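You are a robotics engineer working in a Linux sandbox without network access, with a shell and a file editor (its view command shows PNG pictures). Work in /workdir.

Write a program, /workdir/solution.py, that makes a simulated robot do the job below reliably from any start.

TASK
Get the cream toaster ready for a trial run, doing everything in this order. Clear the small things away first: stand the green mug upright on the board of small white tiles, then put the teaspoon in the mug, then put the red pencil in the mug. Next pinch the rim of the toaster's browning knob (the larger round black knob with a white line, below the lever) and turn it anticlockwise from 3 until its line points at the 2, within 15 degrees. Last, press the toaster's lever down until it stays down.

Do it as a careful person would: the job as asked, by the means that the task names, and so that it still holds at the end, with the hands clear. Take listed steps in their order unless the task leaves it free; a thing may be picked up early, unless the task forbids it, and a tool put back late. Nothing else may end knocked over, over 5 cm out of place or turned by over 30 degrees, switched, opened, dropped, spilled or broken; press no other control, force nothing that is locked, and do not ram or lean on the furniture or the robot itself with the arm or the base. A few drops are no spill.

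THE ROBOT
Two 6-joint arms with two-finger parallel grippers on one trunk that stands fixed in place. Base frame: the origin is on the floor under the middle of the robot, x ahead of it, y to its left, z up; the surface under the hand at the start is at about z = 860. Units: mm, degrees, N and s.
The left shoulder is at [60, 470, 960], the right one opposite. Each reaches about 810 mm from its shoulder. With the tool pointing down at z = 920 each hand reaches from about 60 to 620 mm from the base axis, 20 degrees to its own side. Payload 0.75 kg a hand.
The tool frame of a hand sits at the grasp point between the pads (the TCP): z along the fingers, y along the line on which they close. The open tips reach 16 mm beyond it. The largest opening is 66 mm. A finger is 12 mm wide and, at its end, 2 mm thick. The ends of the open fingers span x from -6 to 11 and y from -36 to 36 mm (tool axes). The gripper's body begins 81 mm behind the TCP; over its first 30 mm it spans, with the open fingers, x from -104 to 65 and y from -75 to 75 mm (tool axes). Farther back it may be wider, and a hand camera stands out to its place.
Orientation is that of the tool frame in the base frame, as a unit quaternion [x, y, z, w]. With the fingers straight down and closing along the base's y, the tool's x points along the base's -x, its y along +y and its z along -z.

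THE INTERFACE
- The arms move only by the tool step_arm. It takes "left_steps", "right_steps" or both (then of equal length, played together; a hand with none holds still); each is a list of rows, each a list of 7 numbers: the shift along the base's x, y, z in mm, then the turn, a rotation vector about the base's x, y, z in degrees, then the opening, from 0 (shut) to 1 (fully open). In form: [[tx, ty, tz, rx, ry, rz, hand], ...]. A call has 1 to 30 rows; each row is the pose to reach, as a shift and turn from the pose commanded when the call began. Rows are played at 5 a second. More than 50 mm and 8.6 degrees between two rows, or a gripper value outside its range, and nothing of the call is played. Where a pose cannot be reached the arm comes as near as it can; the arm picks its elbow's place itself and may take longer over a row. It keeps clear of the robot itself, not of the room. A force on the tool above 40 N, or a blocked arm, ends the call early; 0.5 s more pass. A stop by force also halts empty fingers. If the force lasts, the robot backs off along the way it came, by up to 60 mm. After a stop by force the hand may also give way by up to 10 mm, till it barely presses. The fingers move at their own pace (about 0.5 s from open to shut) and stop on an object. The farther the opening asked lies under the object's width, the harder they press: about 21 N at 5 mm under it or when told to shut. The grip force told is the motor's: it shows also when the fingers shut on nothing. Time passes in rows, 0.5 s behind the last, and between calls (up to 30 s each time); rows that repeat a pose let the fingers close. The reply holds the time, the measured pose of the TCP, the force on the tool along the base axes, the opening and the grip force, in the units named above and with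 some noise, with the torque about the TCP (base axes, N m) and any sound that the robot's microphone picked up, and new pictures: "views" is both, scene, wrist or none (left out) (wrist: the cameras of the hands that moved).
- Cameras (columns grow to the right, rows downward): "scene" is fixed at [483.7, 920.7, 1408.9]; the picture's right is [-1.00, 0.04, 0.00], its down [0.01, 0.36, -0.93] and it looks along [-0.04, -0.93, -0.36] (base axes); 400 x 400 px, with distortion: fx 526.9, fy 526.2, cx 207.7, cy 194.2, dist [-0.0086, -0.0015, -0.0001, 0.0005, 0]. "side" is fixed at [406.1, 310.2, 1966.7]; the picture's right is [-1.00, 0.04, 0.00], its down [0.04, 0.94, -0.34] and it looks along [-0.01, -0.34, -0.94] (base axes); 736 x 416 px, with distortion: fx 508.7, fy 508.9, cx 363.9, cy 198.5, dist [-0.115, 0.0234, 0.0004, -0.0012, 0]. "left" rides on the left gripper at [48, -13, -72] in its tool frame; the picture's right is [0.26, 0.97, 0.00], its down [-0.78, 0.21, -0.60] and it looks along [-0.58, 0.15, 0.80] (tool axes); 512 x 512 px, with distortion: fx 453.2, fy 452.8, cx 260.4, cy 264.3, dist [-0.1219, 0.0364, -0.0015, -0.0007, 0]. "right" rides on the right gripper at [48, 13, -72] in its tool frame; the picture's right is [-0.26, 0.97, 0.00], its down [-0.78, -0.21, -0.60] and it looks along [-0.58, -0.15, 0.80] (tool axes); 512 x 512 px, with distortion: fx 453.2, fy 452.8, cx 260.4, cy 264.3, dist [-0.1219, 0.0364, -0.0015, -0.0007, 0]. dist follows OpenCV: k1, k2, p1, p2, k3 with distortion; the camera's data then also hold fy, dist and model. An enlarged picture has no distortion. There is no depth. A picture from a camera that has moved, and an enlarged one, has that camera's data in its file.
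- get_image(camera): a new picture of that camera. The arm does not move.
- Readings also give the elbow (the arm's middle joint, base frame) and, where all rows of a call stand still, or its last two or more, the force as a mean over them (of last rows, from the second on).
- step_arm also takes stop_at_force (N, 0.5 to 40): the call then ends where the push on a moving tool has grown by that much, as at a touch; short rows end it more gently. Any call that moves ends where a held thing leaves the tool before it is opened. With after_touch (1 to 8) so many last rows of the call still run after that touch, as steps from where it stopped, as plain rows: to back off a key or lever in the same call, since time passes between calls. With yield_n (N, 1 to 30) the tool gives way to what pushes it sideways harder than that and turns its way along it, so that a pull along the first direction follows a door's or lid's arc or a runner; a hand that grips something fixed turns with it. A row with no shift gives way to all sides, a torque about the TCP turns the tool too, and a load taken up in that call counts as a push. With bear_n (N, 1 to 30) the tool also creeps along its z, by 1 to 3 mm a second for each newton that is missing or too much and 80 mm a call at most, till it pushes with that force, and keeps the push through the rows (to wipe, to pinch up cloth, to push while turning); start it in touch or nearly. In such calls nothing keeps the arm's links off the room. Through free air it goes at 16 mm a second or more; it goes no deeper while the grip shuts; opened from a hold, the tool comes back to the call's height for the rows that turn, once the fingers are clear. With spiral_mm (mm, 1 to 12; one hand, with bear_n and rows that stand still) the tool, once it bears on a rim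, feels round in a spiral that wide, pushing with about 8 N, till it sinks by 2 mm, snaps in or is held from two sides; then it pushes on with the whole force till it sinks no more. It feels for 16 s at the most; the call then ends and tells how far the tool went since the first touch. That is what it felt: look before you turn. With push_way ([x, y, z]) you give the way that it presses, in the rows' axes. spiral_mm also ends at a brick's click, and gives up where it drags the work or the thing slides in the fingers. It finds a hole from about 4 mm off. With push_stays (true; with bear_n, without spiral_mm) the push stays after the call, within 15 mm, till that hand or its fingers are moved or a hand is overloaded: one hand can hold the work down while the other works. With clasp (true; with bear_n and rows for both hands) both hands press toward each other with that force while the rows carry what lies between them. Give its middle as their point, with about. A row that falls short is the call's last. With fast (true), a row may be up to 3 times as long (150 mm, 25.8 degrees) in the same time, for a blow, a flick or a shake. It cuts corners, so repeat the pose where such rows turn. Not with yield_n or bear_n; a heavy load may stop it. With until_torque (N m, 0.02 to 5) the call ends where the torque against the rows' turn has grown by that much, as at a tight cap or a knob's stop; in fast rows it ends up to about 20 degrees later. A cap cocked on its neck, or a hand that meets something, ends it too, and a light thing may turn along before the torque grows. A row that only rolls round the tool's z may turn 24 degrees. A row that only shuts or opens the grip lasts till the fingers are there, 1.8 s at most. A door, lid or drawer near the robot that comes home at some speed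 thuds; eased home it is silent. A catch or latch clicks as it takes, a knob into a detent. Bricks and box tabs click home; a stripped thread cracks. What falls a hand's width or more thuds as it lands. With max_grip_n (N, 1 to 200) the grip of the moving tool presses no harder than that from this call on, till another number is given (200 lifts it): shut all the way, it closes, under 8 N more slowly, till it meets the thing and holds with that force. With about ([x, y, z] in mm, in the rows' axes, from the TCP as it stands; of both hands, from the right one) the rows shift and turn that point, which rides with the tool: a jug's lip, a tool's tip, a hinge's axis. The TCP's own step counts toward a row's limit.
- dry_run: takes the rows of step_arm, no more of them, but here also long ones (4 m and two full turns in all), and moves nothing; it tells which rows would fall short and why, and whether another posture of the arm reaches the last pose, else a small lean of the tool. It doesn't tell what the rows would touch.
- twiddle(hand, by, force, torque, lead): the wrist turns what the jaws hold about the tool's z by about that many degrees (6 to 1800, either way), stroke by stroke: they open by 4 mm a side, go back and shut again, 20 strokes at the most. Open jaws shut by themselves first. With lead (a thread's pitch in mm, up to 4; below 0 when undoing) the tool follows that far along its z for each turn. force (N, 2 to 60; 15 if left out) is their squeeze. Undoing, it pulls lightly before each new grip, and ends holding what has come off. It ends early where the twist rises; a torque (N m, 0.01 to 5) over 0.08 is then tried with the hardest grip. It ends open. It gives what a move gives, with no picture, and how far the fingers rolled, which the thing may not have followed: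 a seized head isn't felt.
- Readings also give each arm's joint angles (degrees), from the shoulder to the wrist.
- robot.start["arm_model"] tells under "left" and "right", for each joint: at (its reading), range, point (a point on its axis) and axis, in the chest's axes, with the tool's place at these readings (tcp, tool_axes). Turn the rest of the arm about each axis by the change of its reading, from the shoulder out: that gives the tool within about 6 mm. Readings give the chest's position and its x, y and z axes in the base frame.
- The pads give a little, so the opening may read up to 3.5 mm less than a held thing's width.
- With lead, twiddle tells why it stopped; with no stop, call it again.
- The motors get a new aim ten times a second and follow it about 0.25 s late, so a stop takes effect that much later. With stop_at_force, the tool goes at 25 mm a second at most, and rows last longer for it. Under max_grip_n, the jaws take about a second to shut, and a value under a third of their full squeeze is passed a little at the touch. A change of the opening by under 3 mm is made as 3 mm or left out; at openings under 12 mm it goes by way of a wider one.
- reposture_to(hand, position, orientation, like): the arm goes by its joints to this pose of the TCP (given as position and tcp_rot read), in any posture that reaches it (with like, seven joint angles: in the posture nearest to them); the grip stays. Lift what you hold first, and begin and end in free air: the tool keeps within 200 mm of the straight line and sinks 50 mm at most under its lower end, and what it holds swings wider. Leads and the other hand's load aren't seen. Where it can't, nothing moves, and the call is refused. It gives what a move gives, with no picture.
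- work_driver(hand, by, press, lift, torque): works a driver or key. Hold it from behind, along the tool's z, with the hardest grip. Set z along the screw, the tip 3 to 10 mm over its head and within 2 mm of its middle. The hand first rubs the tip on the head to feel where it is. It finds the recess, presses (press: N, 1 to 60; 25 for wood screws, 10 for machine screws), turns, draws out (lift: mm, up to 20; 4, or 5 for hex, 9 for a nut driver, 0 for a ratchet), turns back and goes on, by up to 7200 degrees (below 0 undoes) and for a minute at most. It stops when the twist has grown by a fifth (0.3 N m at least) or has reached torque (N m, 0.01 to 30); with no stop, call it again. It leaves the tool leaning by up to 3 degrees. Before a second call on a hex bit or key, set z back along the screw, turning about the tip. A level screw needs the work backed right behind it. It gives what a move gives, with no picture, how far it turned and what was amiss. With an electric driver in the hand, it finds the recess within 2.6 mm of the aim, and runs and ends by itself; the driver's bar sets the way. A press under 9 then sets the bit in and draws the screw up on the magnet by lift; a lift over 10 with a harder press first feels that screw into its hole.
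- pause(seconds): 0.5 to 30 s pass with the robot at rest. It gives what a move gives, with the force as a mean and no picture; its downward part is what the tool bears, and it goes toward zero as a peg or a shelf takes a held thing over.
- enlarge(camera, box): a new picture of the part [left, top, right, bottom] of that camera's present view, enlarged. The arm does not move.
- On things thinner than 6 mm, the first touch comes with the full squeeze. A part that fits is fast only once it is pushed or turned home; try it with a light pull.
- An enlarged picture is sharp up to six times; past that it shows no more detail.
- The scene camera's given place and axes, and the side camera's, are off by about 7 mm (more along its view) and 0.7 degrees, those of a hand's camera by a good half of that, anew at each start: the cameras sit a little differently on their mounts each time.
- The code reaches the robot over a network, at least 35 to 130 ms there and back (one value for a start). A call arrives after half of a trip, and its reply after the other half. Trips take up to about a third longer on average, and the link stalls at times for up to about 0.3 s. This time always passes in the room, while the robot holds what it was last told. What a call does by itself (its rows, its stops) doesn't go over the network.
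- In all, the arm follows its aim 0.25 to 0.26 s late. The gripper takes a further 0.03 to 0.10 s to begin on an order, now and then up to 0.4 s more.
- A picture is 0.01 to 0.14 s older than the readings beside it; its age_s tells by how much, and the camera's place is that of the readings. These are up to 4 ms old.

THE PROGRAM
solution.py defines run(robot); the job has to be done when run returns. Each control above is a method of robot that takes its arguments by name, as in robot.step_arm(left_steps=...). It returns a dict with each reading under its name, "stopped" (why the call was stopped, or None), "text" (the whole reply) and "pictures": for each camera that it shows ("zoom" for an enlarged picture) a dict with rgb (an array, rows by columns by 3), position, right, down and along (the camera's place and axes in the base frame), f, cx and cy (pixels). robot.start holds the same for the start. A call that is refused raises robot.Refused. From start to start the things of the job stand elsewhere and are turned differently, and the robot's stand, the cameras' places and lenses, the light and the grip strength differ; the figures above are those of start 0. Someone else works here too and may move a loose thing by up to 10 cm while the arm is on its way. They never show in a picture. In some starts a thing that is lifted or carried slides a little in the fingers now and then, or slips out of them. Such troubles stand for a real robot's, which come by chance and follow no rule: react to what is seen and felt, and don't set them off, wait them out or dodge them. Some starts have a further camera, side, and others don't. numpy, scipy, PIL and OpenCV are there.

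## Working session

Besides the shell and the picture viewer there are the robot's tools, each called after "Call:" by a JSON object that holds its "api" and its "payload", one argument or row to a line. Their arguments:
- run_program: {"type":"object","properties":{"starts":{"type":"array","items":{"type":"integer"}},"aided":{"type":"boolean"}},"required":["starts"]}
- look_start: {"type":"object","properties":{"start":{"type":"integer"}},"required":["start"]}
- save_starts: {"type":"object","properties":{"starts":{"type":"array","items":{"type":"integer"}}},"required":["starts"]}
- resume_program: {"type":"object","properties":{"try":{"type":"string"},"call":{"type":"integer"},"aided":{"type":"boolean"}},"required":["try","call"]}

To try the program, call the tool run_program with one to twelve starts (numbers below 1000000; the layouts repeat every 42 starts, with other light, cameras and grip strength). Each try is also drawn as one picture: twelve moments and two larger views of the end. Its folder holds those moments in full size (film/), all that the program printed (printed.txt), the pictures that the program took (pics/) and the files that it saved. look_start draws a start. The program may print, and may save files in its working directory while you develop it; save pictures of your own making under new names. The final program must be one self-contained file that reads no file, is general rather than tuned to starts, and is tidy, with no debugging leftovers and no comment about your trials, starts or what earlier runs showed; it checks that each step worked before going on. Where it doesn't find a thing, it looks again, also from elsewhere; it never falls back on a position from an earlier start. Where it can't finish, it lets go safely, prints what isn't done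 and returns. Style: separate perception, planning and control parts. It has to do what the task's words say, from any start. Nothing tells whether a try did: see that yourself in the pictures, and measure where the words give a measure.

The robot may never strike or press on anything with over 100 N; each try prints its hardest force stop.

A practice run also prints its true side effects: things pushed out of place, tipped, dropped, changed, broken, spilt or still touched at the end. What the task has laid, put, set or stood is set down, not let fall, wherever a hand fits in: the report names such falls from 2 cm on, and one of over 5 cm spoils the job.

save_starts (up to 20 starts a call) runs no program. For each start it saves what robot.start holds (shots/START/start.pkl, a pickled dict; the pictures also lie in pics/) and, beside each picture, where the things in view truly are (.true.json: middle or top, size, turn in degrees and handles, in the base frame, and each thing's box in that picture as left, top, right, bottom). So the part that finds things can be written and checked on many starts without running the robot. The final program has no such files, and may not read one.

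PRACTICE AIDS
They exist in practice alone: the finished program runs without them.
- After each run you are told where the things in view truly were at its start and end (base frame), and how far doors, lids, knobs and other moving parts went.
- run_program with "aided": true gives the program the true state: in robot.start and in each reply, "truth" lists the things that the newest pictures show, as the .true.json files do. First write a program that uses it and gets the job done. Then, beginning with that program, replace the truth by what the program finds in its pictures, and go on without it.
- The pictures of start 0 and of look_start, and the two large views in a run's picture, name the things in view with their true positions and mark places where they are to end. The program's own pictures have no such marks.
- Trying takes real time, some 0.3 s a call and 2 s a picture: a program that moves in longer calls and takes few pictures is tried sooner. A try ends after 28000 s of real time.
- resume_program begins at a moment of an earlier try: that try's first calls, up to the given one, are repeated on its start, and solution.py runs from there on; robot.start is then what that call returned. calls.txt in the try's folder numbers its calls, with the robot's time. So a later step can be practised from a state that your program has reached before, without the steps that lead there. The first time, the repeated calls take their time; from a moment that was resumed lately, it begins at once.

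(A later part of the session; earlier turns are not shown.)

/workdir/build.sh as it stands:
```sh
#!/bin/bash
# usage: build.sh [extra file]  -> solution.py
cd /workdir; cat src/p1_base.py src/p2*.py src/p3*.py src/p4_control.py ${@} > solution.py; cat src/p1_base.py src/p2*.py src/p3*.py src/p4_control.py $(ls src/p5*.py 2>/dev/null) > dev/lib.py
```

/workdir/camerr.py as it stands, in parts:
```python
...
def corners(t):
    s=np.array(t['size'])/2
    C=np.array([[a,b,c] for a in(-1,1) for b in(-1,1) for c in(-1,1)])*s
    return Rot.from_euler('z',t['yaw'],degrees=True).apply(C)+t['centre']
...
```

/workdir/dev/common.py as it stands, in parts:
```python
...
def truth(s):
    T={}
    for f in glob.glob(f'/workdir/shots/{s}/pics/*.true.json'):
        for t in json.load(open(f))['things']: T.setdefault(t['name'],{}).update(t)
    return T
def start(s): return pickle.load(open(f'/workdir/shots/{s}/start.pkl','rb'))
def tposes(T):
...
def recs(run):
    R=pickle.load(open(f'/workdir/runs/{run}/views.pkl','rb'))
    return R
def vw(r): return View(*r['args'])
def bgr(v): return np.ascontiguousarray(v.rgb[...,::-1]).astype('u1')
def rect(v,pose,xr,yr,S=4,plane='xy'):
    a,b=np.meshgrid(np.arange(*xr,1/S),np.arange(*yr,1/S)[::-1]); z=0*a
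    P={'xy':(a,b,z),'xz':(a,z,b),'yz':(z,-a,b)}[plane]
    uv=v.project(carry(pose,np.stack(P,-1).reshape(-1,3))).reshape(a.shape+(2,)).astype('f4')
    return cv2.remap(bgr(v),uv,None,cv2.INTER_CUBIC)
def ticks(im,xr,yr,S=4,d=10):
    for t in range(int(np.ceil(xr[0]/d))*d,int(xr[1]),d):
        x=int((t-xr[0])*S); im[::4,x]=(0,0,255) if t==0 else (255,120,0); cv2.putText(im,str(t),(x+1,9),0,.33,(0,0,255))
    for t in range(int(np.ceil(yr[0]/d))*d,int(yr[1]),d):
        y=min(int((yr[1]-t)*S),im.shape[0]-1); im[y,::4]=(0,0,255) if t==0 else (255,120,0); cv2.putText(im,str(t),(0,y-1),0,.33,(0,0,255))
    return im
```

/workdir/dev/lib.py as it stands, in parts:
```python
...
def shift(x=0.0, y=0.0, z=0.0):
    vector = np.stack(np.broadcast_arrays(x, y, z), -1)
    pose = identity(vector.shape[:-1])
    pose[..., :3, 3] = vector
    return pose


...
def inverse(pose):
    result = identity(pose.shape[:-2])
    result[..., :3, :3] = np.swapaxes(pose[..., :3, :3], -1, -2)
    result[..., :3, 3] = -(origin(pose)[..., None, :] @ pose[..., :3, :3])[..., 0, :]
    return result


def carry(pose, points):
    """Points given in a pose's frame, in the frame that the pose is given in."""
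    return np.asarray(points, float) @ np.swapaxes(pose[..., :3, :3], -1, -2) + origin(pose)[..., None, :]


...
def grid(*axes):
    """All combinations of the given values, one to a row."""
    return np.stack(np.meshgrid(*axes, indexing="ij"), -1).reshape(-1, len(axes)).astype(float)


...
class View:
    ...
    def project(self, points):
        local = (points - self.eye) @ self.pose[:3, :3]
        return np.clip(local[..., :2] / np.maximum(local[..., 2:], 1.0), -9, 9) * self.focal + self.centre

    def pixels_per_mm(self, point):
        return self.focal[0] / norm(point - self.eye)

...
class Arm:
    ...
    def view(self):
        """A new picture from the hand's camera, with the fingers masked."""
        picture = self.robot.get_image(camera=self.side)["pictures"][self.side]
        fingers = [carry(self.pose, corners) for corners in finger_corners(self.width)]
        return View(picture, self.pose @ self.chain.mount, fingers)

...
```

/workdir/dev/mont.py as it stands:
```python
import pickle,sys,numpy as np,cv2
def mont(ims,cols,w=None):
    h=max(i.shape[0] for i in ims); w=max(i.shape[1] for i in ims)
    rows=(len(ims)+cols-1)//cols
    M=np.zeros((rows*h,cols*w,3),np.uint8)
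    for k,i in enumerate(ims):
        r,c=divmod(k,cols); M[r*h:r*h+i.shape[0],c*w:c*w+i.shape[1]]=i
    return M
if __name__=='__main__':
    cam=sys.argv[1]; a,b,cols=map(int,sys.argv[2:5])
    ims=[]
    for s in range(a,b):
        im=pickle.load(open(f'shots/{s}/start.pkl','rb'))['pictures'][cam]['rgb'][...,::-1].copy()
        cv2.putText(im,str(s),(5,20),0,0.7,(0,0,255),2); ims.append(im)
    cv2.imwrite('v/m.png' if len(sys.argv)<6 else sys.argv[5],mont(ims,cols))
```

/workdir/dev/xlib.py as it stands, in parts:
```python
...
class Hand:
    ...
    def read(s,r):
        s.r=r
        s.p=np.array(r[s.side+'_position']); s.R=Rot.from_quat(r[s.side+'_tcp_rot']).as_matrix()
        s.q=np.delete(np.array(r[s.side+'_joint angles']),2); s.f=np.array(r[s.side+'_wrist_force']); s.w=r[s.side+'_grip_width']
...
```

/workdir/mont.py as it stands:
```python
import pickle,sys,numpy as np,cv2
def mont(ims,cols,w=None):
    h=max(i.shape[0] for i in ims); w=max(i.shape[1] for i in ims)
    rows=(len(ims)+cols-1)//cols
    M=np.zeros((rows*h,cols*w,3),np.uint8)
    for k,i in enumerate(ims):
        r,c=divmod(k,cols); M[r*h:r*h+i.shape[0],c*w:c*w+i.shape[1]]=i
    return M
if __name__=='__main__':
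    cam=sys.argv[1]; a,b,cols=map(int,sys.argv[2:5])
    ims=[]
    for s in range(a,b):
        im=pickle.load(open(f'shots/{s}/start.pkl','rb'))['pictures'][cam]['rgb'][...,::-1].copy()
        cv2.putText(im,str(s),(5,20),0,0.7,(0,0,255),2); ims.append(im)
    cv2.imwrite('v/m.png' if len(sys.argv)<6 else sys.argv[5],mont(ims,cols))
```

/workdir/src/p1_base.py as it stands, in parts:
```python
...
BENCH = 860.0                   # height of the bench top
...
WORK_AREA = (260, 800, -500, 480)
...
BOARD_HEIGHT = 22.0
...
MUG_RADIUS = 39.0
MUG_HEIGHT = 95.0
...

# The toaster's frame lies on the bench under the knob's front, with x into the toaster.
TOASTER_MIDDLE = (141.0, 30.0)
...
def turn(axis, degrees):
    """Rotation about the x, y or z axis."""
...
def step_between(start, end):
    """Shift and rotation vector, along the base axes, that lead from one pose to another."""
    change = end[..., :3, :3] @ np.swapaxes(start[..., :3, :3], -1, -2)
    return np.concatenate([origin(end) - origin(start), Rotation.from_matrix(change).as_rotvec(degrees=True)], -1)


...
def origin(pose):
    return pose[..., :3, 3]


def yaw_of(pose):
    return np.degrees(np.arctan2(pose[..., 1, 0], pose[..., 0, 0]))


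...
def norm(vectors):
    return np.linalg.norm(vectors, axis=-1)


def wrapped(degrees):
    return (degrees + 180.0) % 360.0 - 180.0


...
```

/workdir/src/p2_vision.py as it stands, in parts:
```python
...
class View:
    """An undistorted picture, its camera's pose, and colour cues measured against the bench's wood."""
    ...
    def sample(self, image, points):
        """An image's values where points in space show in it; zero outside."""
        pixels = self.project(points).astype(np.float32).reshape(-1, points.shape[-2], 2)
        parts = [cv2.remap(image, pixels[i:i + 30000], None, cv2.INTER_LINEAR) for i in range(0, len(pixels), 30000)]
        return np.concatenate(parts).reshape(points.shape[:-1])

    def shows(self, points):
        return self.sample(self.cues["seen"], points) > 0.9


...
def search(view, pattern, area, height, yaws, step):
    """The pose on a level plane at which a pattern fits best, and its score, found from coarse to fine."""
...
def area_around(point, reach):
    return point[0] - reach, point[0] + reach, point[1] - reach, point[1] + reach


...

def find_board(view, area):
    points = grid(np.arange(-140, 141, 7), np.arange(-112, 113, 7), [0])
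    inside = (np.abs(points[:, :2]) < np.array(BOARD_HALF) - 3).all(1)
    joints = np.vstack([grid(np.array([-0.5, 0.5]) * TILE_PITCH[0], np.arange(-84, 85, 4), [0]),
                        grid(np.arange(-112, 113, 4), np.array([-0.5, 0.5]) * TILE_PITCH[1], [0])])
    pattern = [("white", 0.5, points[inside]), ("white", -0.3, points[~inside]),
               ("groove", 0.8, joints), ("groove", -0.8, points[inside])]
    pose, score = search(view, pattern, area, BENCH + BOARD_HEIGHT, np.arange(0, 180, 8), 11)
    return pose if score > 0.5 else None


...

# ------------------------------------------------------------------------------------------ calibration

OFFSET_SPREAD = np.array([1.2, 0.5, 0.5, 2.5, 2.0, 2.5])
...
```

View /workdir/v/m.png

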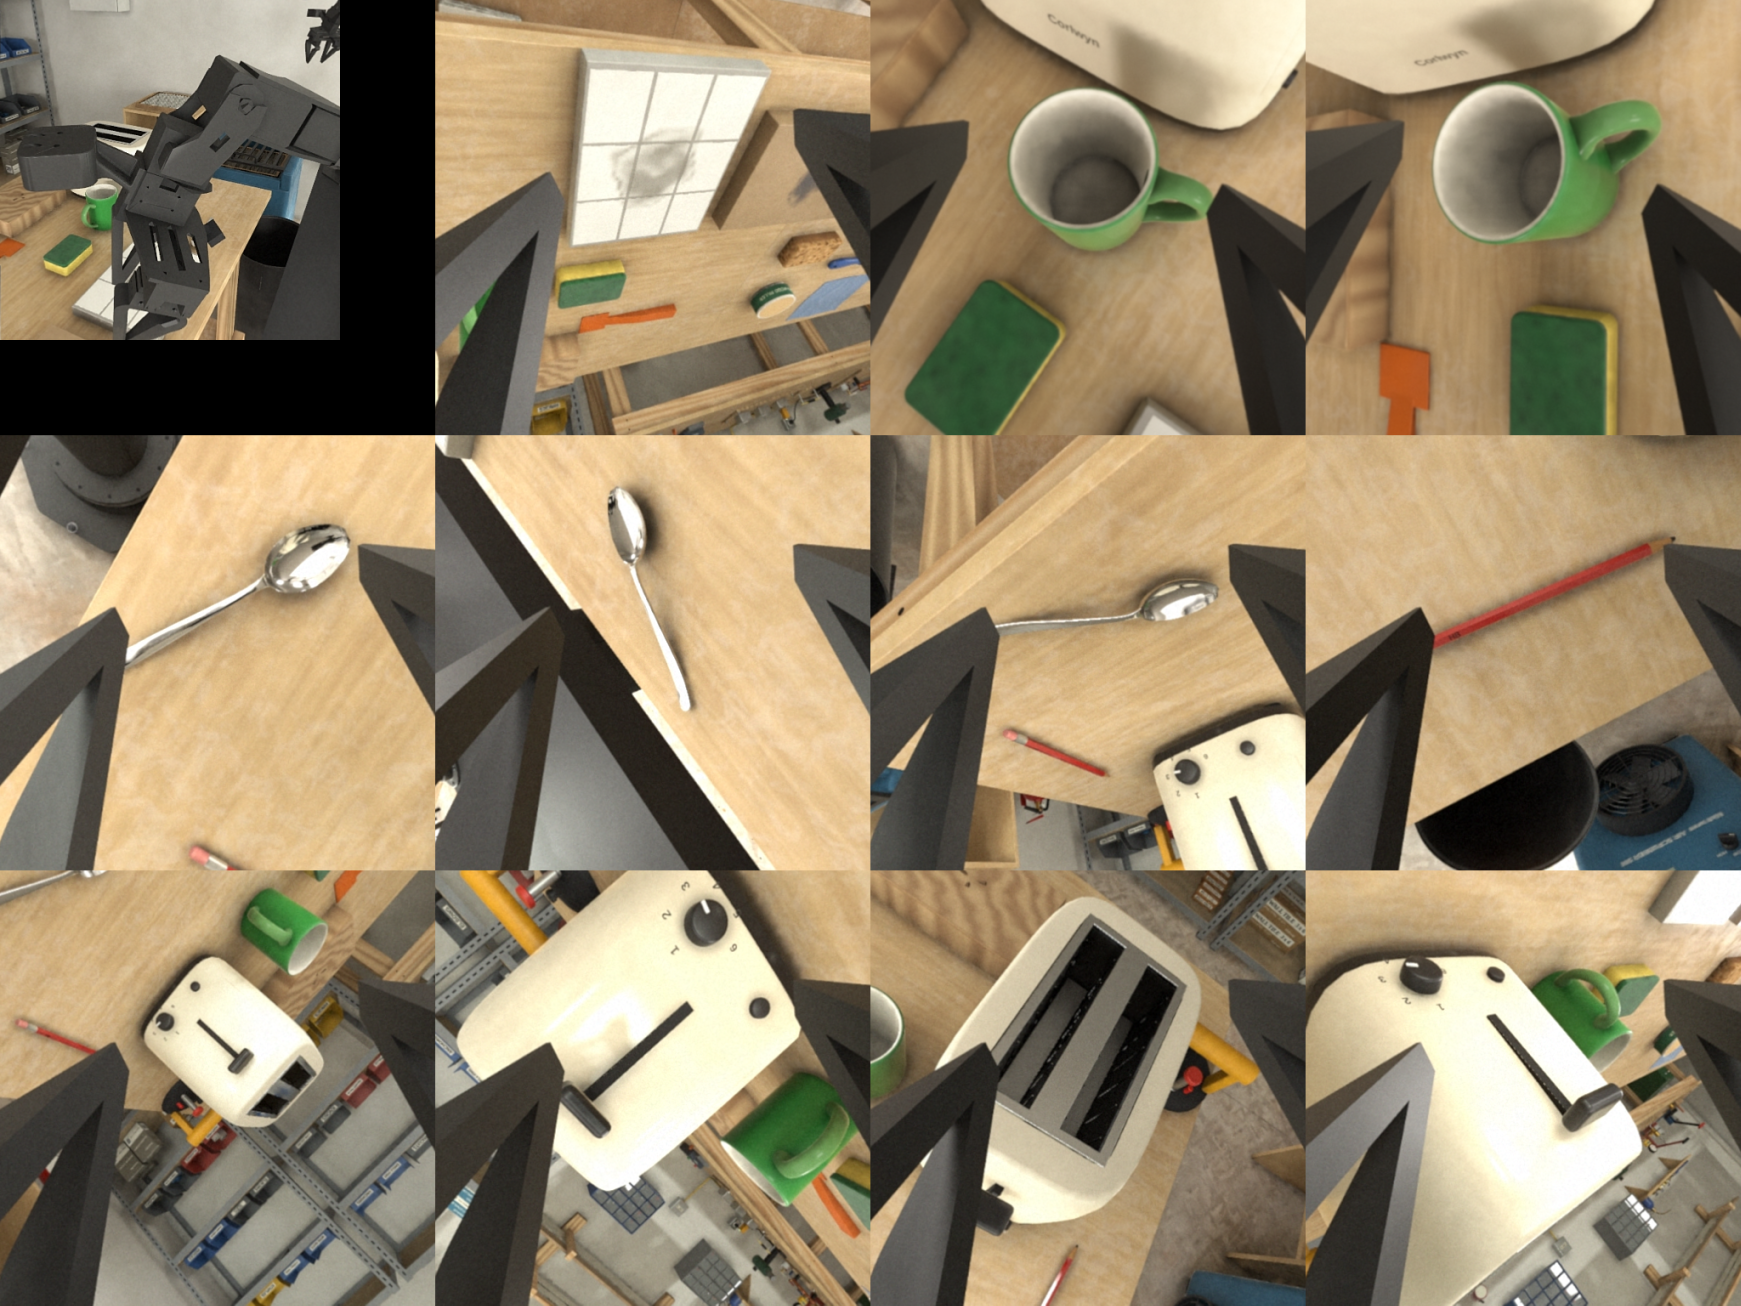

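```bash
cd /workdir && cat > dev/t8.py <<'E'
from common import *
R=recs('008_start0'); P=tposes(truth(0)); V={i:vw(R[i]) for i in range(11,21)}
ims=[]
xr,yr=(-80,80),(-20,20)
for i,z in((13,7),(14,7),(15,7)): ims.append(ticks(rect(V[i],P['spoon']@shift(z=z),xr,yr,6),xr,yr,6))
for i in(14,15): ims.append(ticks(rect(V[i],P['spoon'],xr,(-15,25),6,'xz'),xr,(-15,25),6))
print([carry(inverse(P['spoon']),[V[i].eye]) for i in(13,14,15)])
xr=(-96,96); ims.append(ticks(rect(V[16],P['pencil']@shift(z=4),xr,yr,5),xr,yr,5))
a=mont(ims,1)
xr,yr=(-50,90),(-50,50)
b=mont([ticks(rect(V[i],P['mug']@shift(z=95),xr,yr,7),xr,yr,7) for i in(11,12)],1)
cv2.imwrite('v/m.png',mont([a,b],2))
t=P['toaster']; xr,yr=(-125,65),(-5,200)
ims=[ticks(rect(V[18],t@shift(x),xr,yr,4,'yz'),xr,yr,4) for x in(11,)]
ims+=[ticks(rect(V[20],t@shift(y=30),(-50,60),yr,4,'xz'),(-50,60),yr,4)]
ims+=[ticks(rect(V[19],t@shift(z=190),(-30,290),(-70,130),2.4),(-30,290),(-70,130),2.4,20)]
print([carry(inverse(t),[V[i].eye]) for i in(18,19,20)])
cv2.imwrite('v/m2.png',np.hstack([cv2.copyMakeBorder(i,0,820-i.shape[0],0,0,0) for i in ims]))
E
python dev/t8.py
```

```text
[array([[ -4.8,  15.3, 198. ]]), array([[ -23.3, -155.4,  177.8]]), array([[-13. , 157.1, 147.6]])]
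[array([[-206.7,  -20.4,  140.7]]), array([[-24.2,  59.9, 425.9]]), array([[-127.7, -128.8,  189.6]])]
```

View /workdir/v/m.png

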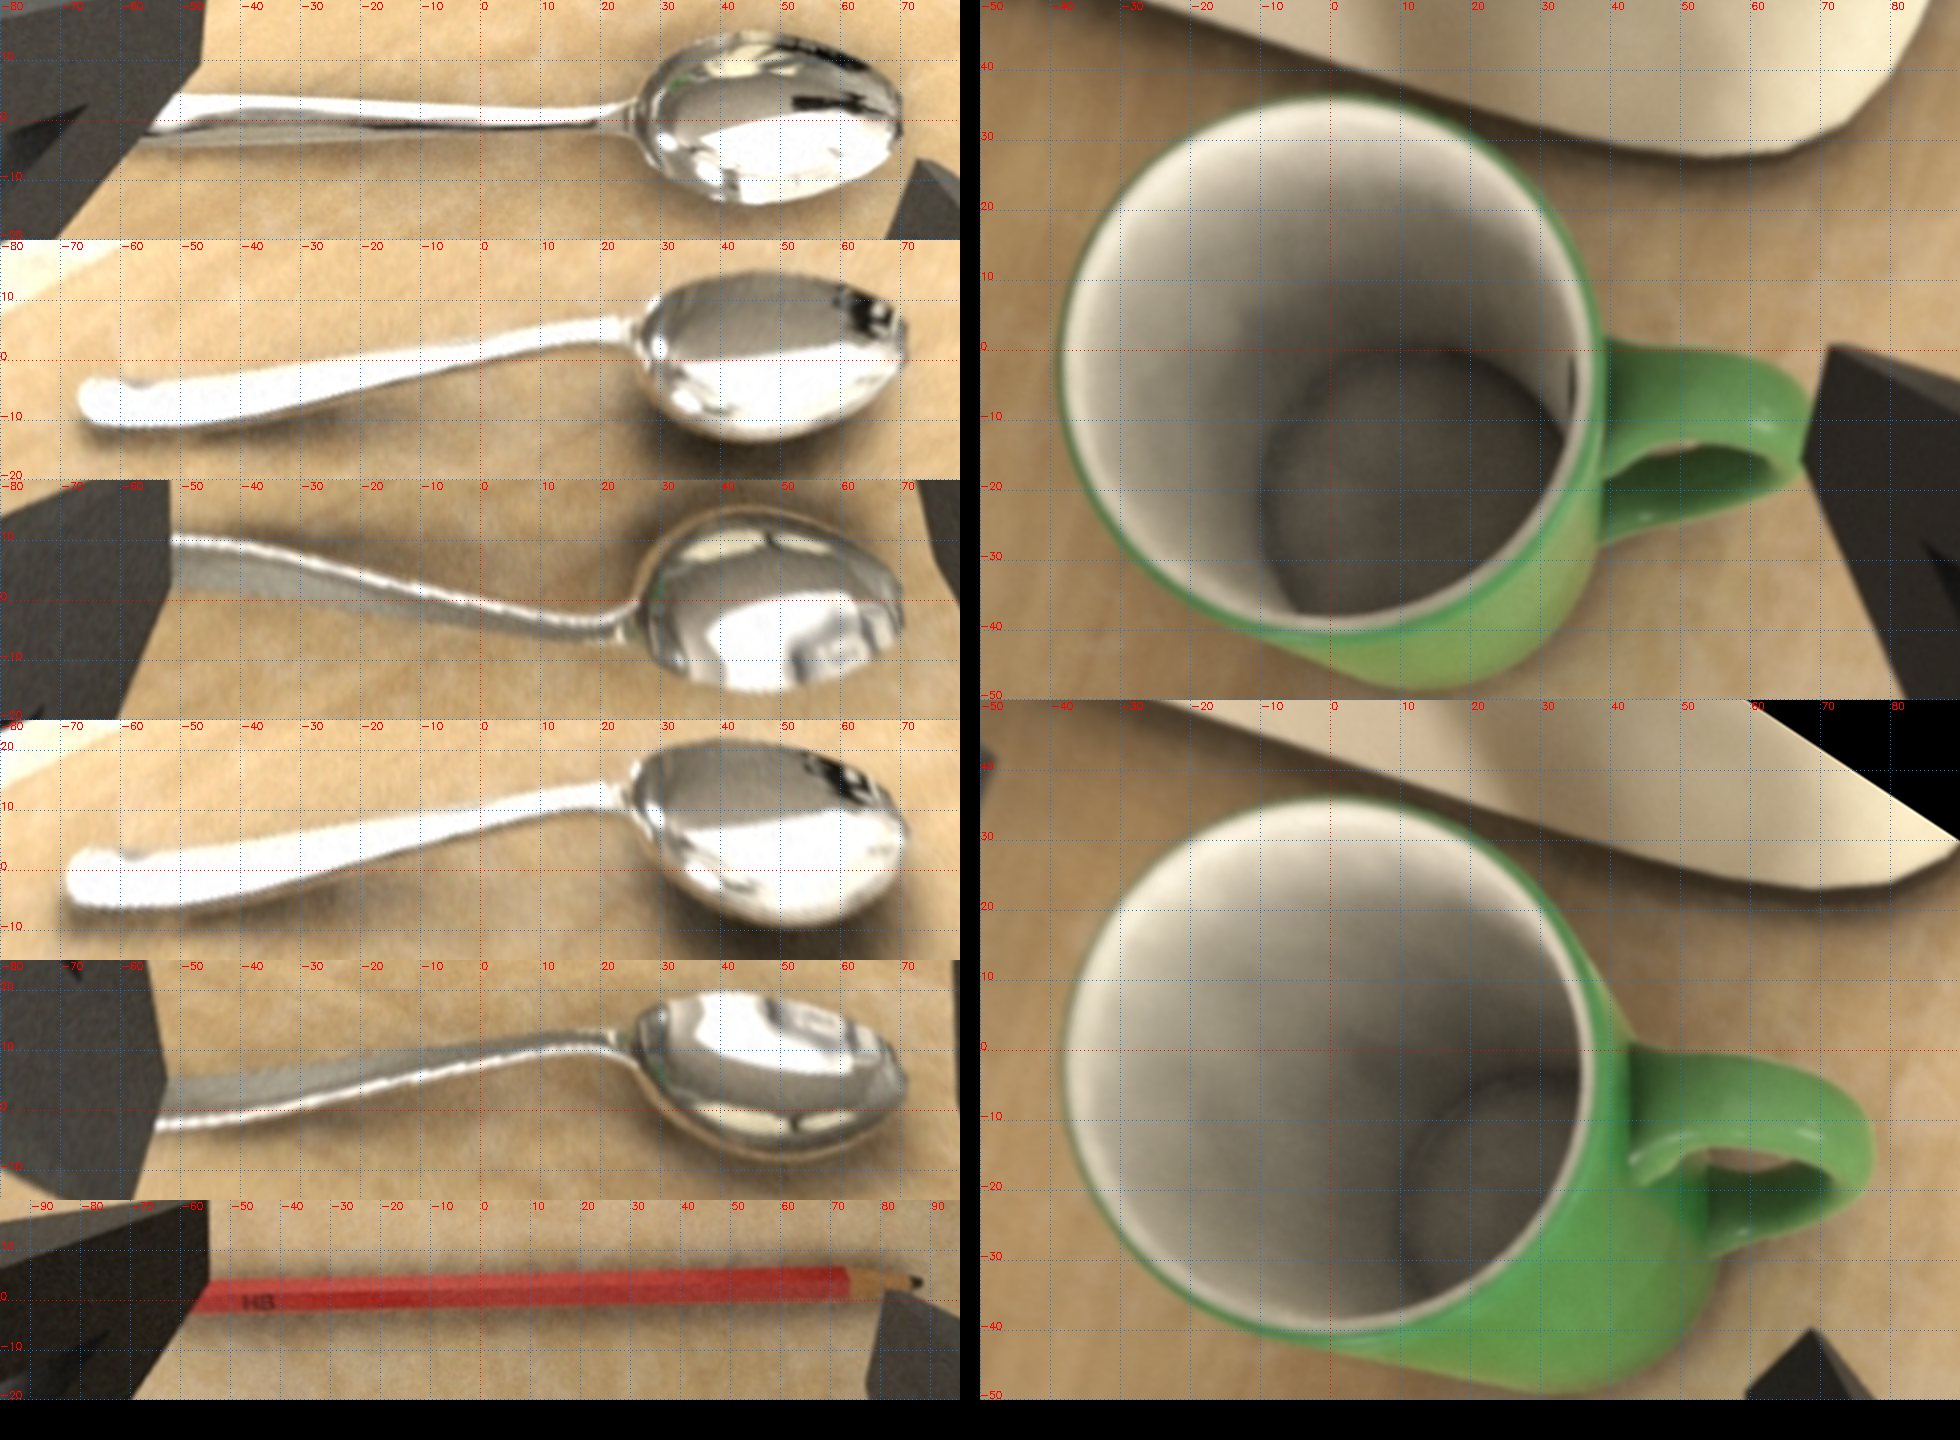

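View /workdir/v/m2.png

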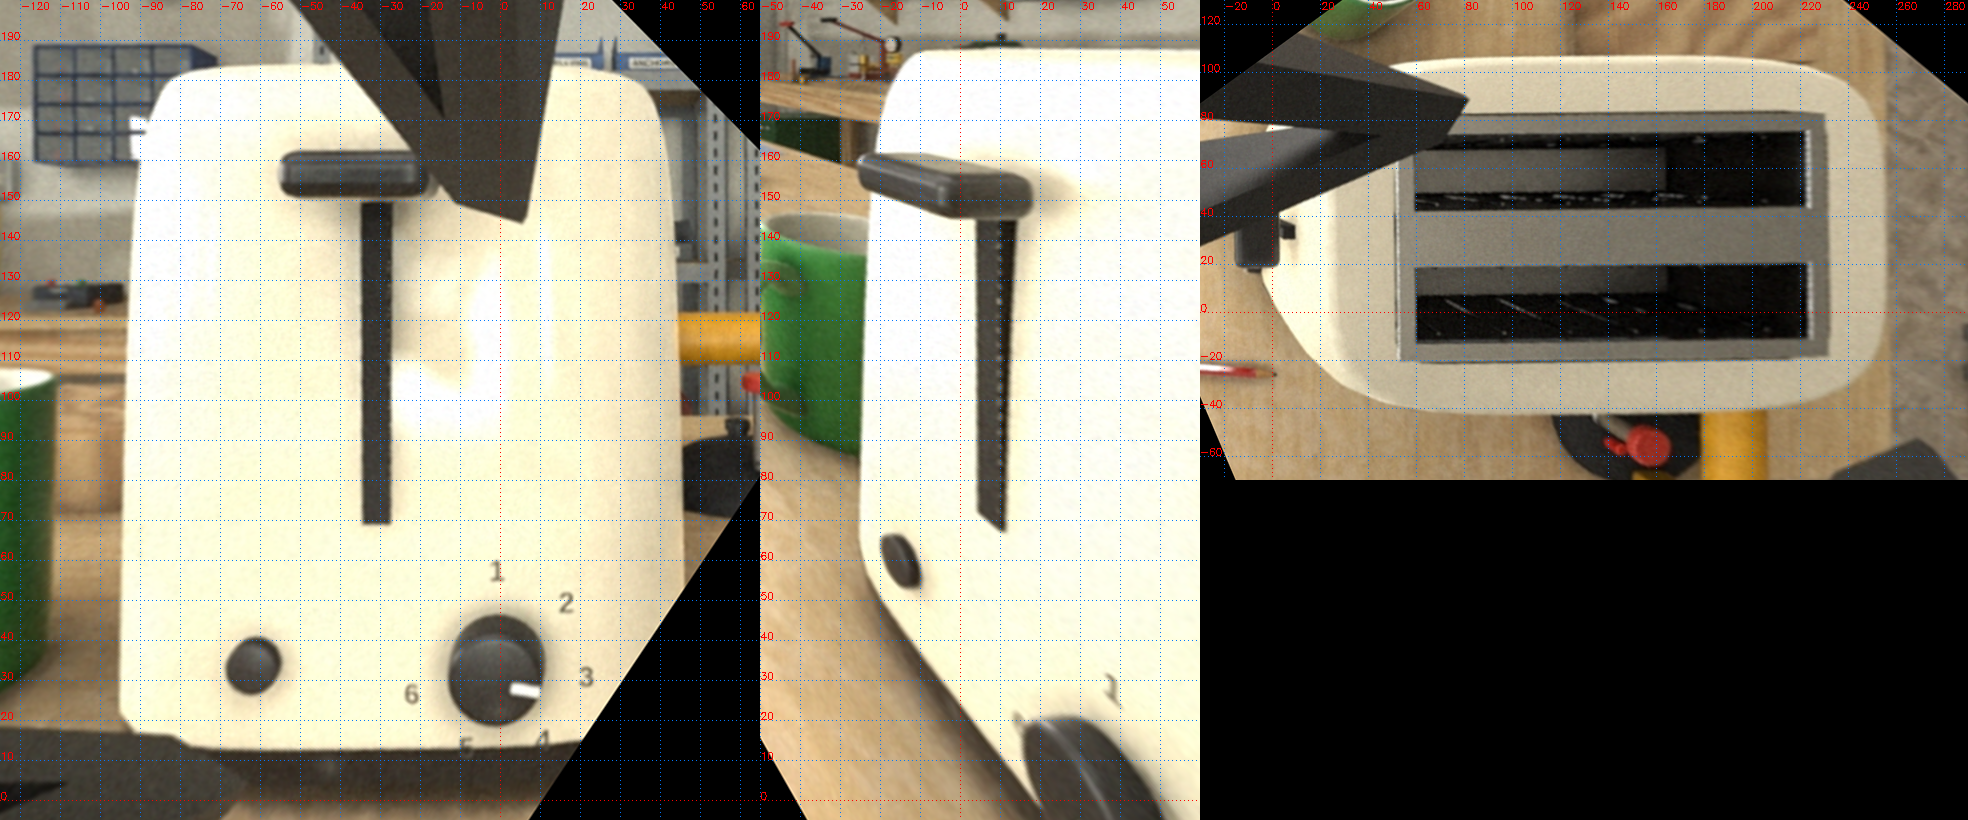

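```bash
cd /workdir && cat > dev/t9.py <<'E'
from common import *
R=recs('008_start0'); t=tposes(truth(0))['toaster']@shift(0.3,1.0,0)
a=np.radians(np.arange(0,360,10))
def ring(x,y,r): return np.c_[0*a+x,y+r*np.cos(a),38+r*np.sin(a)]
def box(xr,yr,zr):
    c=grid(xr,yr,zr); return np.vstack([np.linspace(p,q,8) for p in c for q in c if ((p!=q).sum()==1)])
parts={'knob':np.vstack([ring(-6,0,11.5),ring(6,0,11.5)]),'button':np.vstack([ring(2,60,6.5),ring(6,60,6.5)]),'lever':np.vstack([box((-16,4),(13,47),(150,161)),box((6.5,6.6),(26.3,33.7),(72,150))])}
ims=[]
for i in(15,17,18,19,20):
    v=vw(R[i])
    for c,h in(((0,0,38),28),((4,60,38),28),((-4,30,155),32),((6,30,75),28)):
        c=carry(t,[c])[0]; u=v.project(c); S=150/(h*v.pixels_per_mm(c)); M=np.array([[S,0,150-S*u[0]],[0,S,150-S*u[1]]])
        im=cv2.warpAffine((255*(bgr(v)/255)**.6).astype('u1'),M,(300,300),flags=cv2.INTER_CUBIC)
        for p in v.project(carry(t,np.vstack(list(parts.values())))): cv2.circle(im,tuple(((p-u)*S+150.5).astype(int)),1,(0,0,255),-1)
        ims.append(im)
ims=[ims[r*4+c] for c in range(4) for r in range(5)]
cv2.imwrite('v/m.png',mont(ims,5))
E
python dev/t9.py
```

```text
(no output)
```

View /workdir/v/m.png

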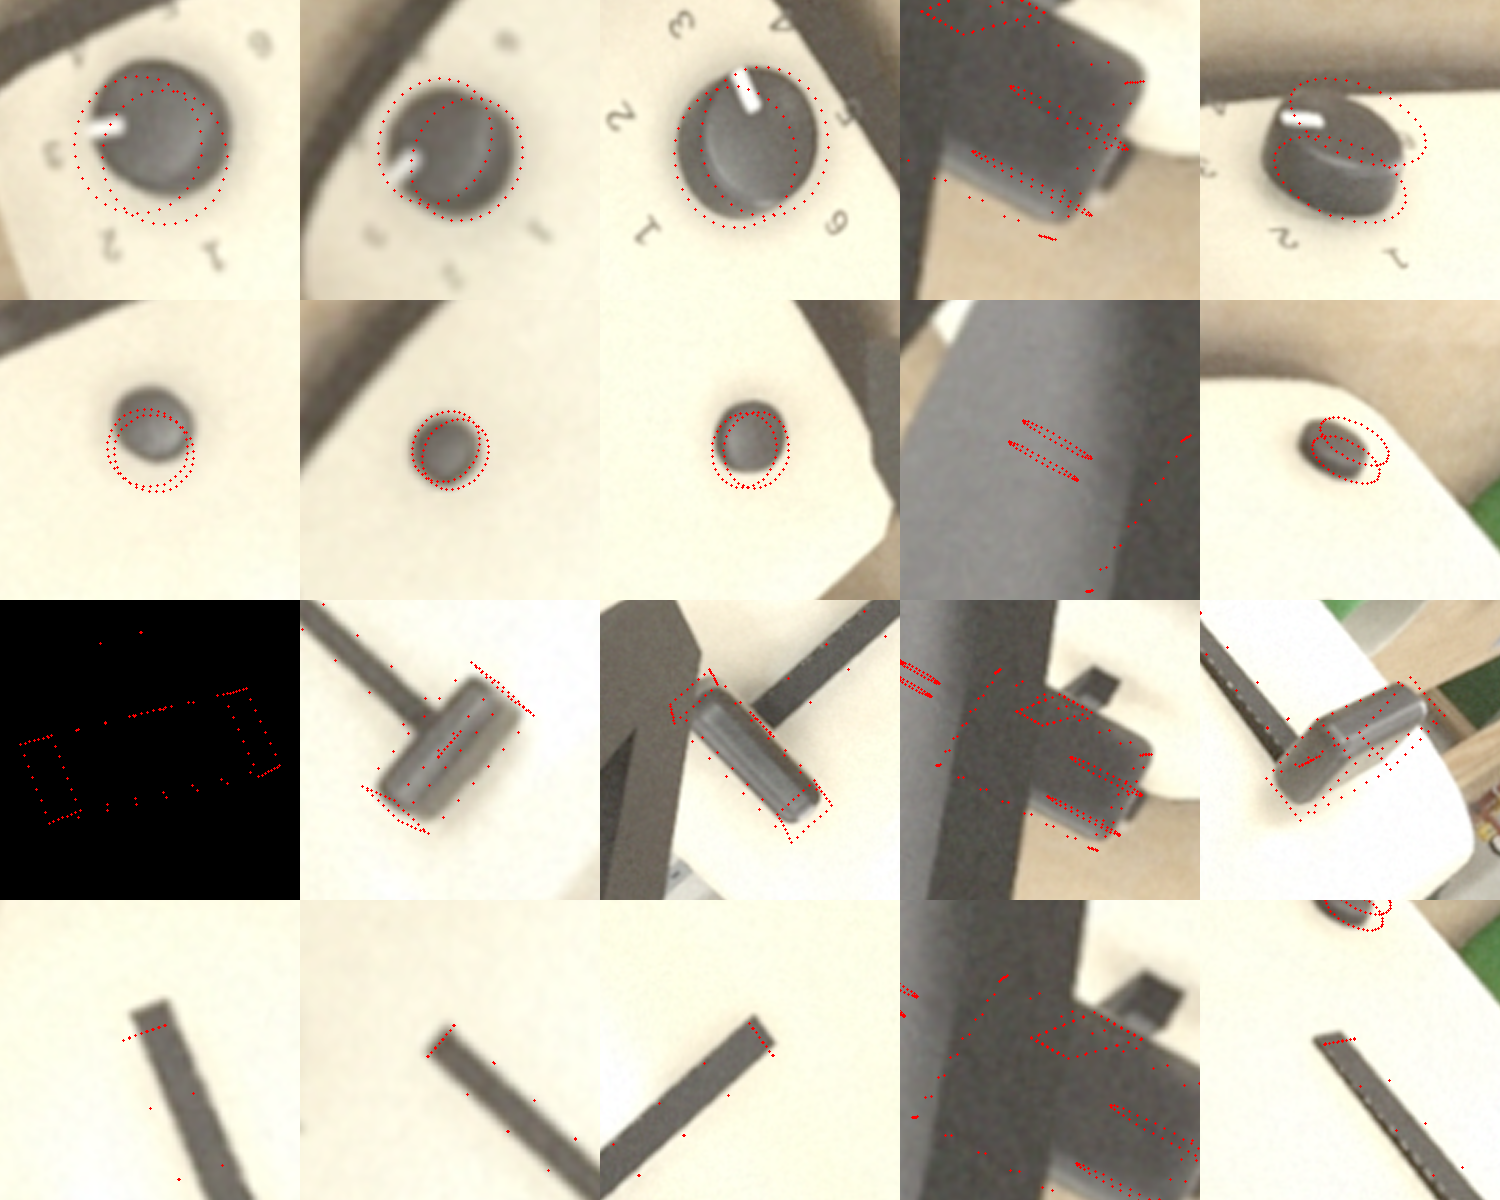

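```bash
cd /workdir && python - <<'E'
p='/workdir/src/p1_base.py'; s=open(p).read()
a=s.index("# The toaster's frame"); b=s.index("\n\n# =====",a)
s=s[:a]+'''# The toaster's frame lies on the bench under the knob, with x into the toaster.
TOASTER_MIDDLE = (141.0, 30.0)
TOASTER_HALF = (134.0, 85.0)
TOASTER_HEIGHT = 190.0
TOASTER_FACE = 6.5
KNOB_HEIGHT = 37.5
KNOB_FRONT = -4.5
KNOB_RADIUS = 11.3
KNOB_GOAL = 50.0                # the numeral 2, clockwise from the top
BUTTON_ASIDE = 60.0
LEVER_ASIDE = 30.0
LEVER_FRONT = -16.0
LEVER_TOP = 162.0
LEVER_TRAVEL = 76.0

# Lengthwise place, half width and height of the lying spoon (bowl ahead) and of the pencil's red part.
SPOON_SHAPE = np.array([(-70, 3, 1.5), (-58, 4.7, 1.5), (-45, 4.3, 2.5), (-25, 3.3, 5), (0, 2.5, 8.5), (20, 2.3, 11.5),
                        (27, 5, 10), (35, 11.5, 9.5), (47, 14.3, 9.5), (60, 12, 9.5), (70, 3, 10)])
PENCIL_SHAPE = np.array([(-70, 3.6, 3.6), (70, 3.6, 3.6)])
'''+s[b:]
open(p,'w').write(s)
p='/workdir/src/p2_vision.py'; s=open(p).read()
s=s.replace('''# ------------------------------------------------------------------------------------------ calibration
''','''# ------------------------------------------------------------------------------------------ mug

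def rings(radii, heights, count=48):
    """Points on level circles round the z axis."""
    radius, height, angle = grid(radii, heights, np.linspace(0, 2 * np.pi, count, endpoint=False)).T
    return np.c_[radius * np.cos(angle), radius * np.sin(angle), height]


def find_mug(view, area, height):
    """An upright mug on a surface: grey inside its rim, green under it."""
    inside, body = rings((8, 20, 30), [MUG_HEIGHT], 16), rings((8, 20, 30), (5, 25), 16)
    rough = [("grey", 0.5, inside), ("green", -0.5, inside), ("green", 0.5, body), ("green", -0.4, rings([58], [45]))]
    pose, _ = search(view, rough, area, height, [0], 7)
    if pose is None:
        return None, 0.0
    lip, glaze = rings((34.5, 35.5, 36.5), [MUG_HEIGHT]), rings((38, 38.7), [MUG_HEIGHT - 0.7])
    fine = [("grey", 0.5, lip), ("green", -0.5, lip), ("green", 0.7, glaze), ("grey", -0.3, glaze)]
    pose, score = search(view, fine, area_around(origin(pose), 20), height, [0], 2.5)
    return pose @ turn("z", handle_yaw(view, pose)), score


def handle_yaw(view, mug):
    """The way the handle points, from the green that shows beside the mug's body."""
    yaws = np.arange(0, 360, 5.0)
    arc = np.radians(np.arange(-70, 71, 10))
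    handle = np.c_[40 + 33 * np.cos(arc), 0 * arc, 52 + 30 * np.sin(arc)]
    total = 0.0
    for aside, weight, expected in ((-3, 1, 0.5), (3, 1, 0.5), (-20, -0.5, 0), (20, -0.5, 0)):
        points = carry(mug @ turn("z", yaws), handle + (0, aside, 0))
        rays = (points - view.eye)[..., None, :]
        levels = mug[2, 3] + np.linspace(0, MUG_HEIGHT, 12)[:, None]
        crossings = view.eye + rays * (levels - view.eye[2]) / rays[..., 2:]
        beside = norm(crossings[..., :2] - origin(mug)[:2]).min(-1) > MUG_RADIUS + 2
        total = total + weight * ((view.sample(view.cues["green"], points) - expected) * beside * view.shows(points)).sum(1)
    return yaws[total.argmax()]


# ------------------------------------------------------------------------------------------ spoon and pencil

def find_stick(view, area, height, shape, cue, yaws):
    """A long thin thing lying on a surface, with free surface along both its sides."""
    along, across = grid(np.arange(shape[0, 0] - 8, shape[-1, 0] + 8.1, 2.0), np.linspace(-1, 1, 9)).T
    half, level = (np.interp(along, shape[:, 0], shape[:, column]) for column in (1, 2))
    within = (along >= shape[0, 0]) & (along <= shape[-1, 0])
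    body = np.c_[along, 0.85 * across * half, level]
    beside = np.c_[along, np.sign(across) * (half + 7 * np.abs(across)), level][across != 0]
    ends = np.vstack([body[~within]] * 2)
    return search(view, [(cue, 1.0, body[within]), (cue, -1.0, np.vstack([beside, ends]))], area, height, yaws, 8)


def find_spoon(view, area, height):
    return find_stick(view, area, height, SPOON_SHAPE, "grey", np.arange(0, 360, 8))


def find_pencil(view, area, height):
    return find_stick(view, area, height, PENCIL_SHAPE, "red", np.arange(0, 180, 6))


# ------------------------------------------------------------------------------------------ toaster

def disc(depths, aside, radii):
    """Points on circles round an axis like the knob's, in the toaster's frame."""
    return rings(radii, depths, 24)[:, [2, 0, 1]] + (0, aside, KNOB_HEIGHT)


def outline(eye, corners, gap):
    """Points just inside and just outside the silhouette of a convex part, as seen from an eye."""
    middle = corners.mean(0)
    axis = (middle - eye) / norm(middle - eye)
    flat = eye + (corners - eye) * ((middle - eye) @ axis / ((corners - eye) @ axis))[:, None]
    first = np.cross(axis, (0, 0, 1))
    angles = np.linspace(0, 2 * np.pi, 36, endpoint=False)[:, None]
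    normals = (np.cos(angles) * first + np.sin(angles) * np.cross(axis, first)) / norm(first)
    rim = flat[(flat @ normals.T).argmax(0)]
    return [np.vstack([rim + sign * share * gap * normals for share in (0.3, 0.65, 1)]) for sign in (-1, 1)]


def find_toaster(view, area, height):
    """The toaster, by the dark knob, button and lever slot on its pale front."""
    def slot(asides):
        return grid([TOASTER_FACE], LEVER_ASIDE + np.array(asides), np.arange(96, 140, 3))

    knob, button = disc([1], 0, (3, 7)), disc([4], BUTTON_ASIDE, (1, 3.5))
    front = np.vstack([grid([TOASTER_FACE], (-10, 4, 56, 70), np.arange(66, 140, 8)),
                       grid([TOASTER_FACE], (24, 32, 40), np.arange(28, 62, 4))])
    rough = [("dark", 0.3, knob), ("dark", 0.2, button), ("dark", 0.3, slot((-2, 0, 2))),
             ("dark", -0.8, front), ("white", 0.2, front)]
    pose, _ = search(view, rough, area, height, np.arange(-40, 41, 10), 8)
    if pose is None:
        return None, 0.0
    eye = carry(inverse(pose), [view.eye])[0]
    parts = [(0.5, outline(eye, disc((KNOB_FRONT + 0.5, TOASTER_FACE), 0, [KNOB_RADIUS]), 2.5)),
             (0.25, outline(eye, disc((3, TOASTER_FACE), BUTTON_ASIDE, [6.2]), 2.5)),
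             (0.25, (slot((-3, -2, -1, 1, 2, 3)), slot((-6, -5, -4, 4, 5, 6))))]
    fine = [("dark", sign * weight, points) for weight, pair in parts for sign, points in zip((1, -1), pair)]
    return search(view, fine, area_around(origin(pose), 10), height, yaw_of(pose) + np.arange(-12, 13, 4), 2)


def knob_angle(view, toaster):
    """Where the knob's white line points, clockwise from the top; None if it does not show."""
    angles = np.arange(0, 360, 1.0)
    line = grid([KNOB_FRONT], (-1.2, -0.6, 0, 0.6, 1.2), np.linspace(5.5, 9.5, 6))
    points = carry(toaster @ shift(z=KNOB_HEIGHT) @ turn("x", angles), line)
    brightness = view.sample(view.rgb[..., 2] * view.valid, points).mean(1)
    excess = np.maximum(brightness - (brightness.max() + np.median(brightness)) / 2, 0)
    mean = (excess * np.exp(1j * np.radians(angles))).sum()
    if brightness.max() < 1.6 * np.median(brightness) or abs(mean) < 0.9 * excess.sum():
        return None
    return np.degrees(np.angle(mean)) % 360


def lever_drop(view, toaster):
    """How far the lever stands under its top position; None if it does not show."""
    drops = np.arange(-4, LEVER_TRAVEL + 10, 2.0)
    wings = grid((LEVER_FRONT + 4, -6, 0), LEVER_ASIDE + np.array([-13, -10, 10, 13]), (LEVER_TOP - 3, LEVER_TOP - 8))
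    darkness = view.sample(view.cues["dark"], carry(toaster @ shift(z=-drops), wings)).mean(1)
    return np.average(drops, weights=darkness ** 4) if darkness.max() > 0.5 else None


# ------------------------------------------------------------------------------------------ calibration
''')
s=s.replace('''def find_board(view, area):''','''def find_board(view, area, height):''')
s=s.replace('''    pose, score = search(view, pattern, area, BENCH + BOARD_HEIGHT, np.arange(0, 180, 8), 11)
    return pose if score > 0.5 else None
''','''    return search(view, pattern, area, height, np.arange(0, 180, 8), 11)
''')
open(p,'w').write(s)
E
./build.sh; cat > dev/t10.py <<'E'
from common import *
F=dict(mug=find_mug,spoon=find_spoon,pencil=find_pencil,toaster=find_toaster)
for s in range(40):
    st=start(s); P=tposes(truth(s)); v=View(st['pictures']['scene']); t=time.time()
    b,_=find_board(v,WORK_AREA,882.); off=origin(P['board'])-origin(b); v.pose[:3,3]+=off
    out=f'{s:2d}'
    for k,f in F.items():
        p,sc=f(v,WORK_AREA,860.); d=step_between(P[k],p); y=wrapped(yaw_of(p)-yaw_of(P[k])); y=wrapped(2*y)/2 if k=='pencil' else y
        out+=' | %s %4.0f %4.0f %4.0f %.2f%s'%(k[:3],d[0],d[1],y,sc,'*' if norm(d[:2])>40 else ' ')
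    print(out,'%.1fs'%(time.time()-t),flush=True)
E
python dev/t10.py
```

```text
 0 | mug   20 -100  -69 0.20* | spo  177  291 -152 0.41* | pen   12   -0    2 0.42  | toa  219  183  -72 0.17* 4.0s
 1 | mug   23  -39   88 0.20* | spo  127  156 -124 0.44* | pen    1    5    1 0.44  | toa    2   -4    1 0.21  4.7s
 2 | mug  -15  -26   55 0.21  | spo    2   -6    0 0.61  | pen    4   -2    2 0.41  | toa   40 -356    1 0.16* 4.8s
 3 | mug   -7   -9   63 0.28  | spo  -17  160  120 0.42* | pen    2    5   -1 0.49  | toa  225  165  -15 0.18* 4.3s
 4 | mug    1 -134 -159 0.20* | spo  -85  396 -115 0.42* | pen  -12   -7    0 0.40  | toa   11 -176  -32 0.15* 4.4s
 5 | mug  -15 -114  156 0.20* | spo   72  177 -120 0.36* | pen    7  -24    3 0.08  | toa  -45 -325  -57 0.12* 4.7s
 6 | mug   16  -64  101 0.22* | spo    1  243 -108 0.36* | pen   -0    5    0 0.46  | toa  -88  445   26 0.16* 4.8s
 7 | mug    5   -5  158 0.41  | spo    3   -3    1 0.68  | pen    5   -7    0 0.62  | toa -296  441  -31 0.25* 4.6s
 8 | mug   11   -4   31 0.25  | spo    0    4    0 0.62  | pen    2    8    1 0.54  | toa  270 -279  -11 0.17* 4.7s
 9 | mug   52  -66  169 0.22* | spo   10  127   47 0.45* | pen    3   -1   -1 0.56  | toa   -1    6   -2 0.22  4.8s
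10 | mug  -10  -81   54 0.22* | spo    0  308  118 0.39* | pen    1   -3    1 0.44  | toa  -22 -146  -18 0.10* 5.0s
11 | mug   -2    9   -5 0.46  | spo    1    8   -0 0.59  | pen    6   10    1 0.67  | toa -243  123   25 0.14* 5.0s
12 | mug   47  -16   88 0.20* | spo    4   -1    0 0.84  | pen    2   -6    1 0.77  | toa    1    5   -1 0.36  4.8s
13 | mug    3   -3   -2 0.41  | spo    1   -7    3 0.60  | pen   -0  -11   -1 0.46  | toa -275  446  -72 0.18* 4.5s
14 | mug    2    2 -174 0.41  | spo  127  181   87 0.40* | pen    6    1    1 0.33  | toa -288   89   62 0.16* 4.8s
15 | mug   -9  -92  -45 0.20* | spo  183  -32  141 0.36* | pen  -13   49   -2 0.04* | toa -266 -266  -33 0.07* 4.6s
16 | mug   -5  -15   40 0.24  | spo    3   -3   -0 0.55  | pen    8  -15   -0 0.39  | toa  -61  495  -17 0.18* 4.6s
17 | mug  -27  -63   17 0.22* | spo  198  -91   19 0.43* | pen   -6  -11    2 0.13  | toa  -41 -268  -50 0.14* 4.6s
18 | mug    1   -2   -9 0.42  | spo   -1    2   -1 0.71  | pen   -5    0   -0 0.50  | toa  270   94   37 0.17* 4.6s
19 | mug  -32  -73    8 0.21* | spo  141  -57   56 0.44* | pen   -4  -14    1 0.33  | toa  113  122  -41 0.15* 4.7s
20 | mug    9  -58  101 0.22* | spo    1  -12    3 0.56  | pen    3  -11    2 0.40  | toa  247  178  -72 0.17* 4.7s
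21 | mug  -19 -107  -84 0.20* | spo   87  277  128 0.38* | pen    0  -10    1 0.35  | toa -295  569  -22 0.26* 4.9s
22 | mug    3   -5    1 0.42  | spo   -2   -9   -2 0.56  | pen  -11  -19    1 0.45  | toa  223  156  -62 0.17* 4.8s
23 | mug   34  -46  140 0.20* | spo    2    7    1 0.60  | pen    8   16    1 0.39  | toa   83 -430  -33 0.16* 4.8s
24 | mug  113 -198   84 0.20* | spo   -3    0    1 0.75  | pen   -5   -2    0 0.45  | toa   -4   -4   -5 0.32  4.7s
25 | mug   23  -54  -95 0.20* | spo   61  199  130 0.42* | pen    6   20   -1 0.51  | toa -282  316  -27 0.23* 4.1s
26 | mug   42  -21   27 0.22* | spo    3   -5   -0 0.56  | pen    2   -6   -1 0.64  | toa   -0   -1   -2 0.25  4.8s
27 | mug   32  -99  -19 0.20* | spo   -1  -14   -1 0.75  | pen   -7  -27    3 0.50  | toa  216  177  -57 0.20* 4.3s
28 | mug  -15  -69  -32 0.22* | spo -113  425  -29 0.41* | pen   -2    1    1 0.57  | toa  -48 -431  -36 0.13* 4.2s
29 | mug   11   -9   -8 0.28  | spo  113  197   92 0.44* | pen    7  -26    1 0.28  | toa   12  -12   -2 0.25  4.6s
30 | mug    8 -111 -137 0.20* | spo  106  -58  -42 0.41* | pen    4    7    0 0.26  | toa  222  210  -70 0.21* 4.9s
31 | mug  -17  -97   28 0.21* | spo  192 -140   77 0.52* | pen  -14    8    2 0.38  | toa    2 -131    6 0.17* 4.2s
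32 | mug  -13 -108 -119 0.22* | spo -131  563  171 0.51* | pen   -4  -25   -1 0.14  | toa   91  108   -9 0.19* 4.1s
33 | mug  -18  -73  -45 0.22* | spo  162 -168   91 0.46* | pen    2  -22    1 0.29  | toa -234 -239   -6 0.16* 4.2s
34 | mug    9   -9 -154 0.34  | spo   -6  298   29 0.38* | pen   -5  -23    2 0.14  | toa  -56 -201  -72 0.13* 4.8s
35 | mug   -4  -79   53 0.20* | spo  183  -57  118 0.43* | pen    0   -6    0 0.48  | toa  232  196  -72 0.23* 4.7s
36 | mug   10   -6   -1 0.40  | spo   -4  313  111 0.42* | pen   -8  -36    2 0.45  | toa  140  125  -56 0.16* 4.7s
37 | mug    5 -103  149 0.20* | spo   27  293   66 0.40* | pen   -6    2    1 0.27  | toa   12 -224  -18 0.15* 4.6s
38 | mug    7  -83   43 0.20* | spo    0    3    0 0.56  | pen   -4    2    0 0.37  | toa  -27 -153  -23 0.16* 4.6s
39 | mug   -7  -89   66 0.22* | spo  -71  472  154 0.37* | pen    1   -5    1 0.44  | toa   82  115  -22 0.17* 4.1s
```

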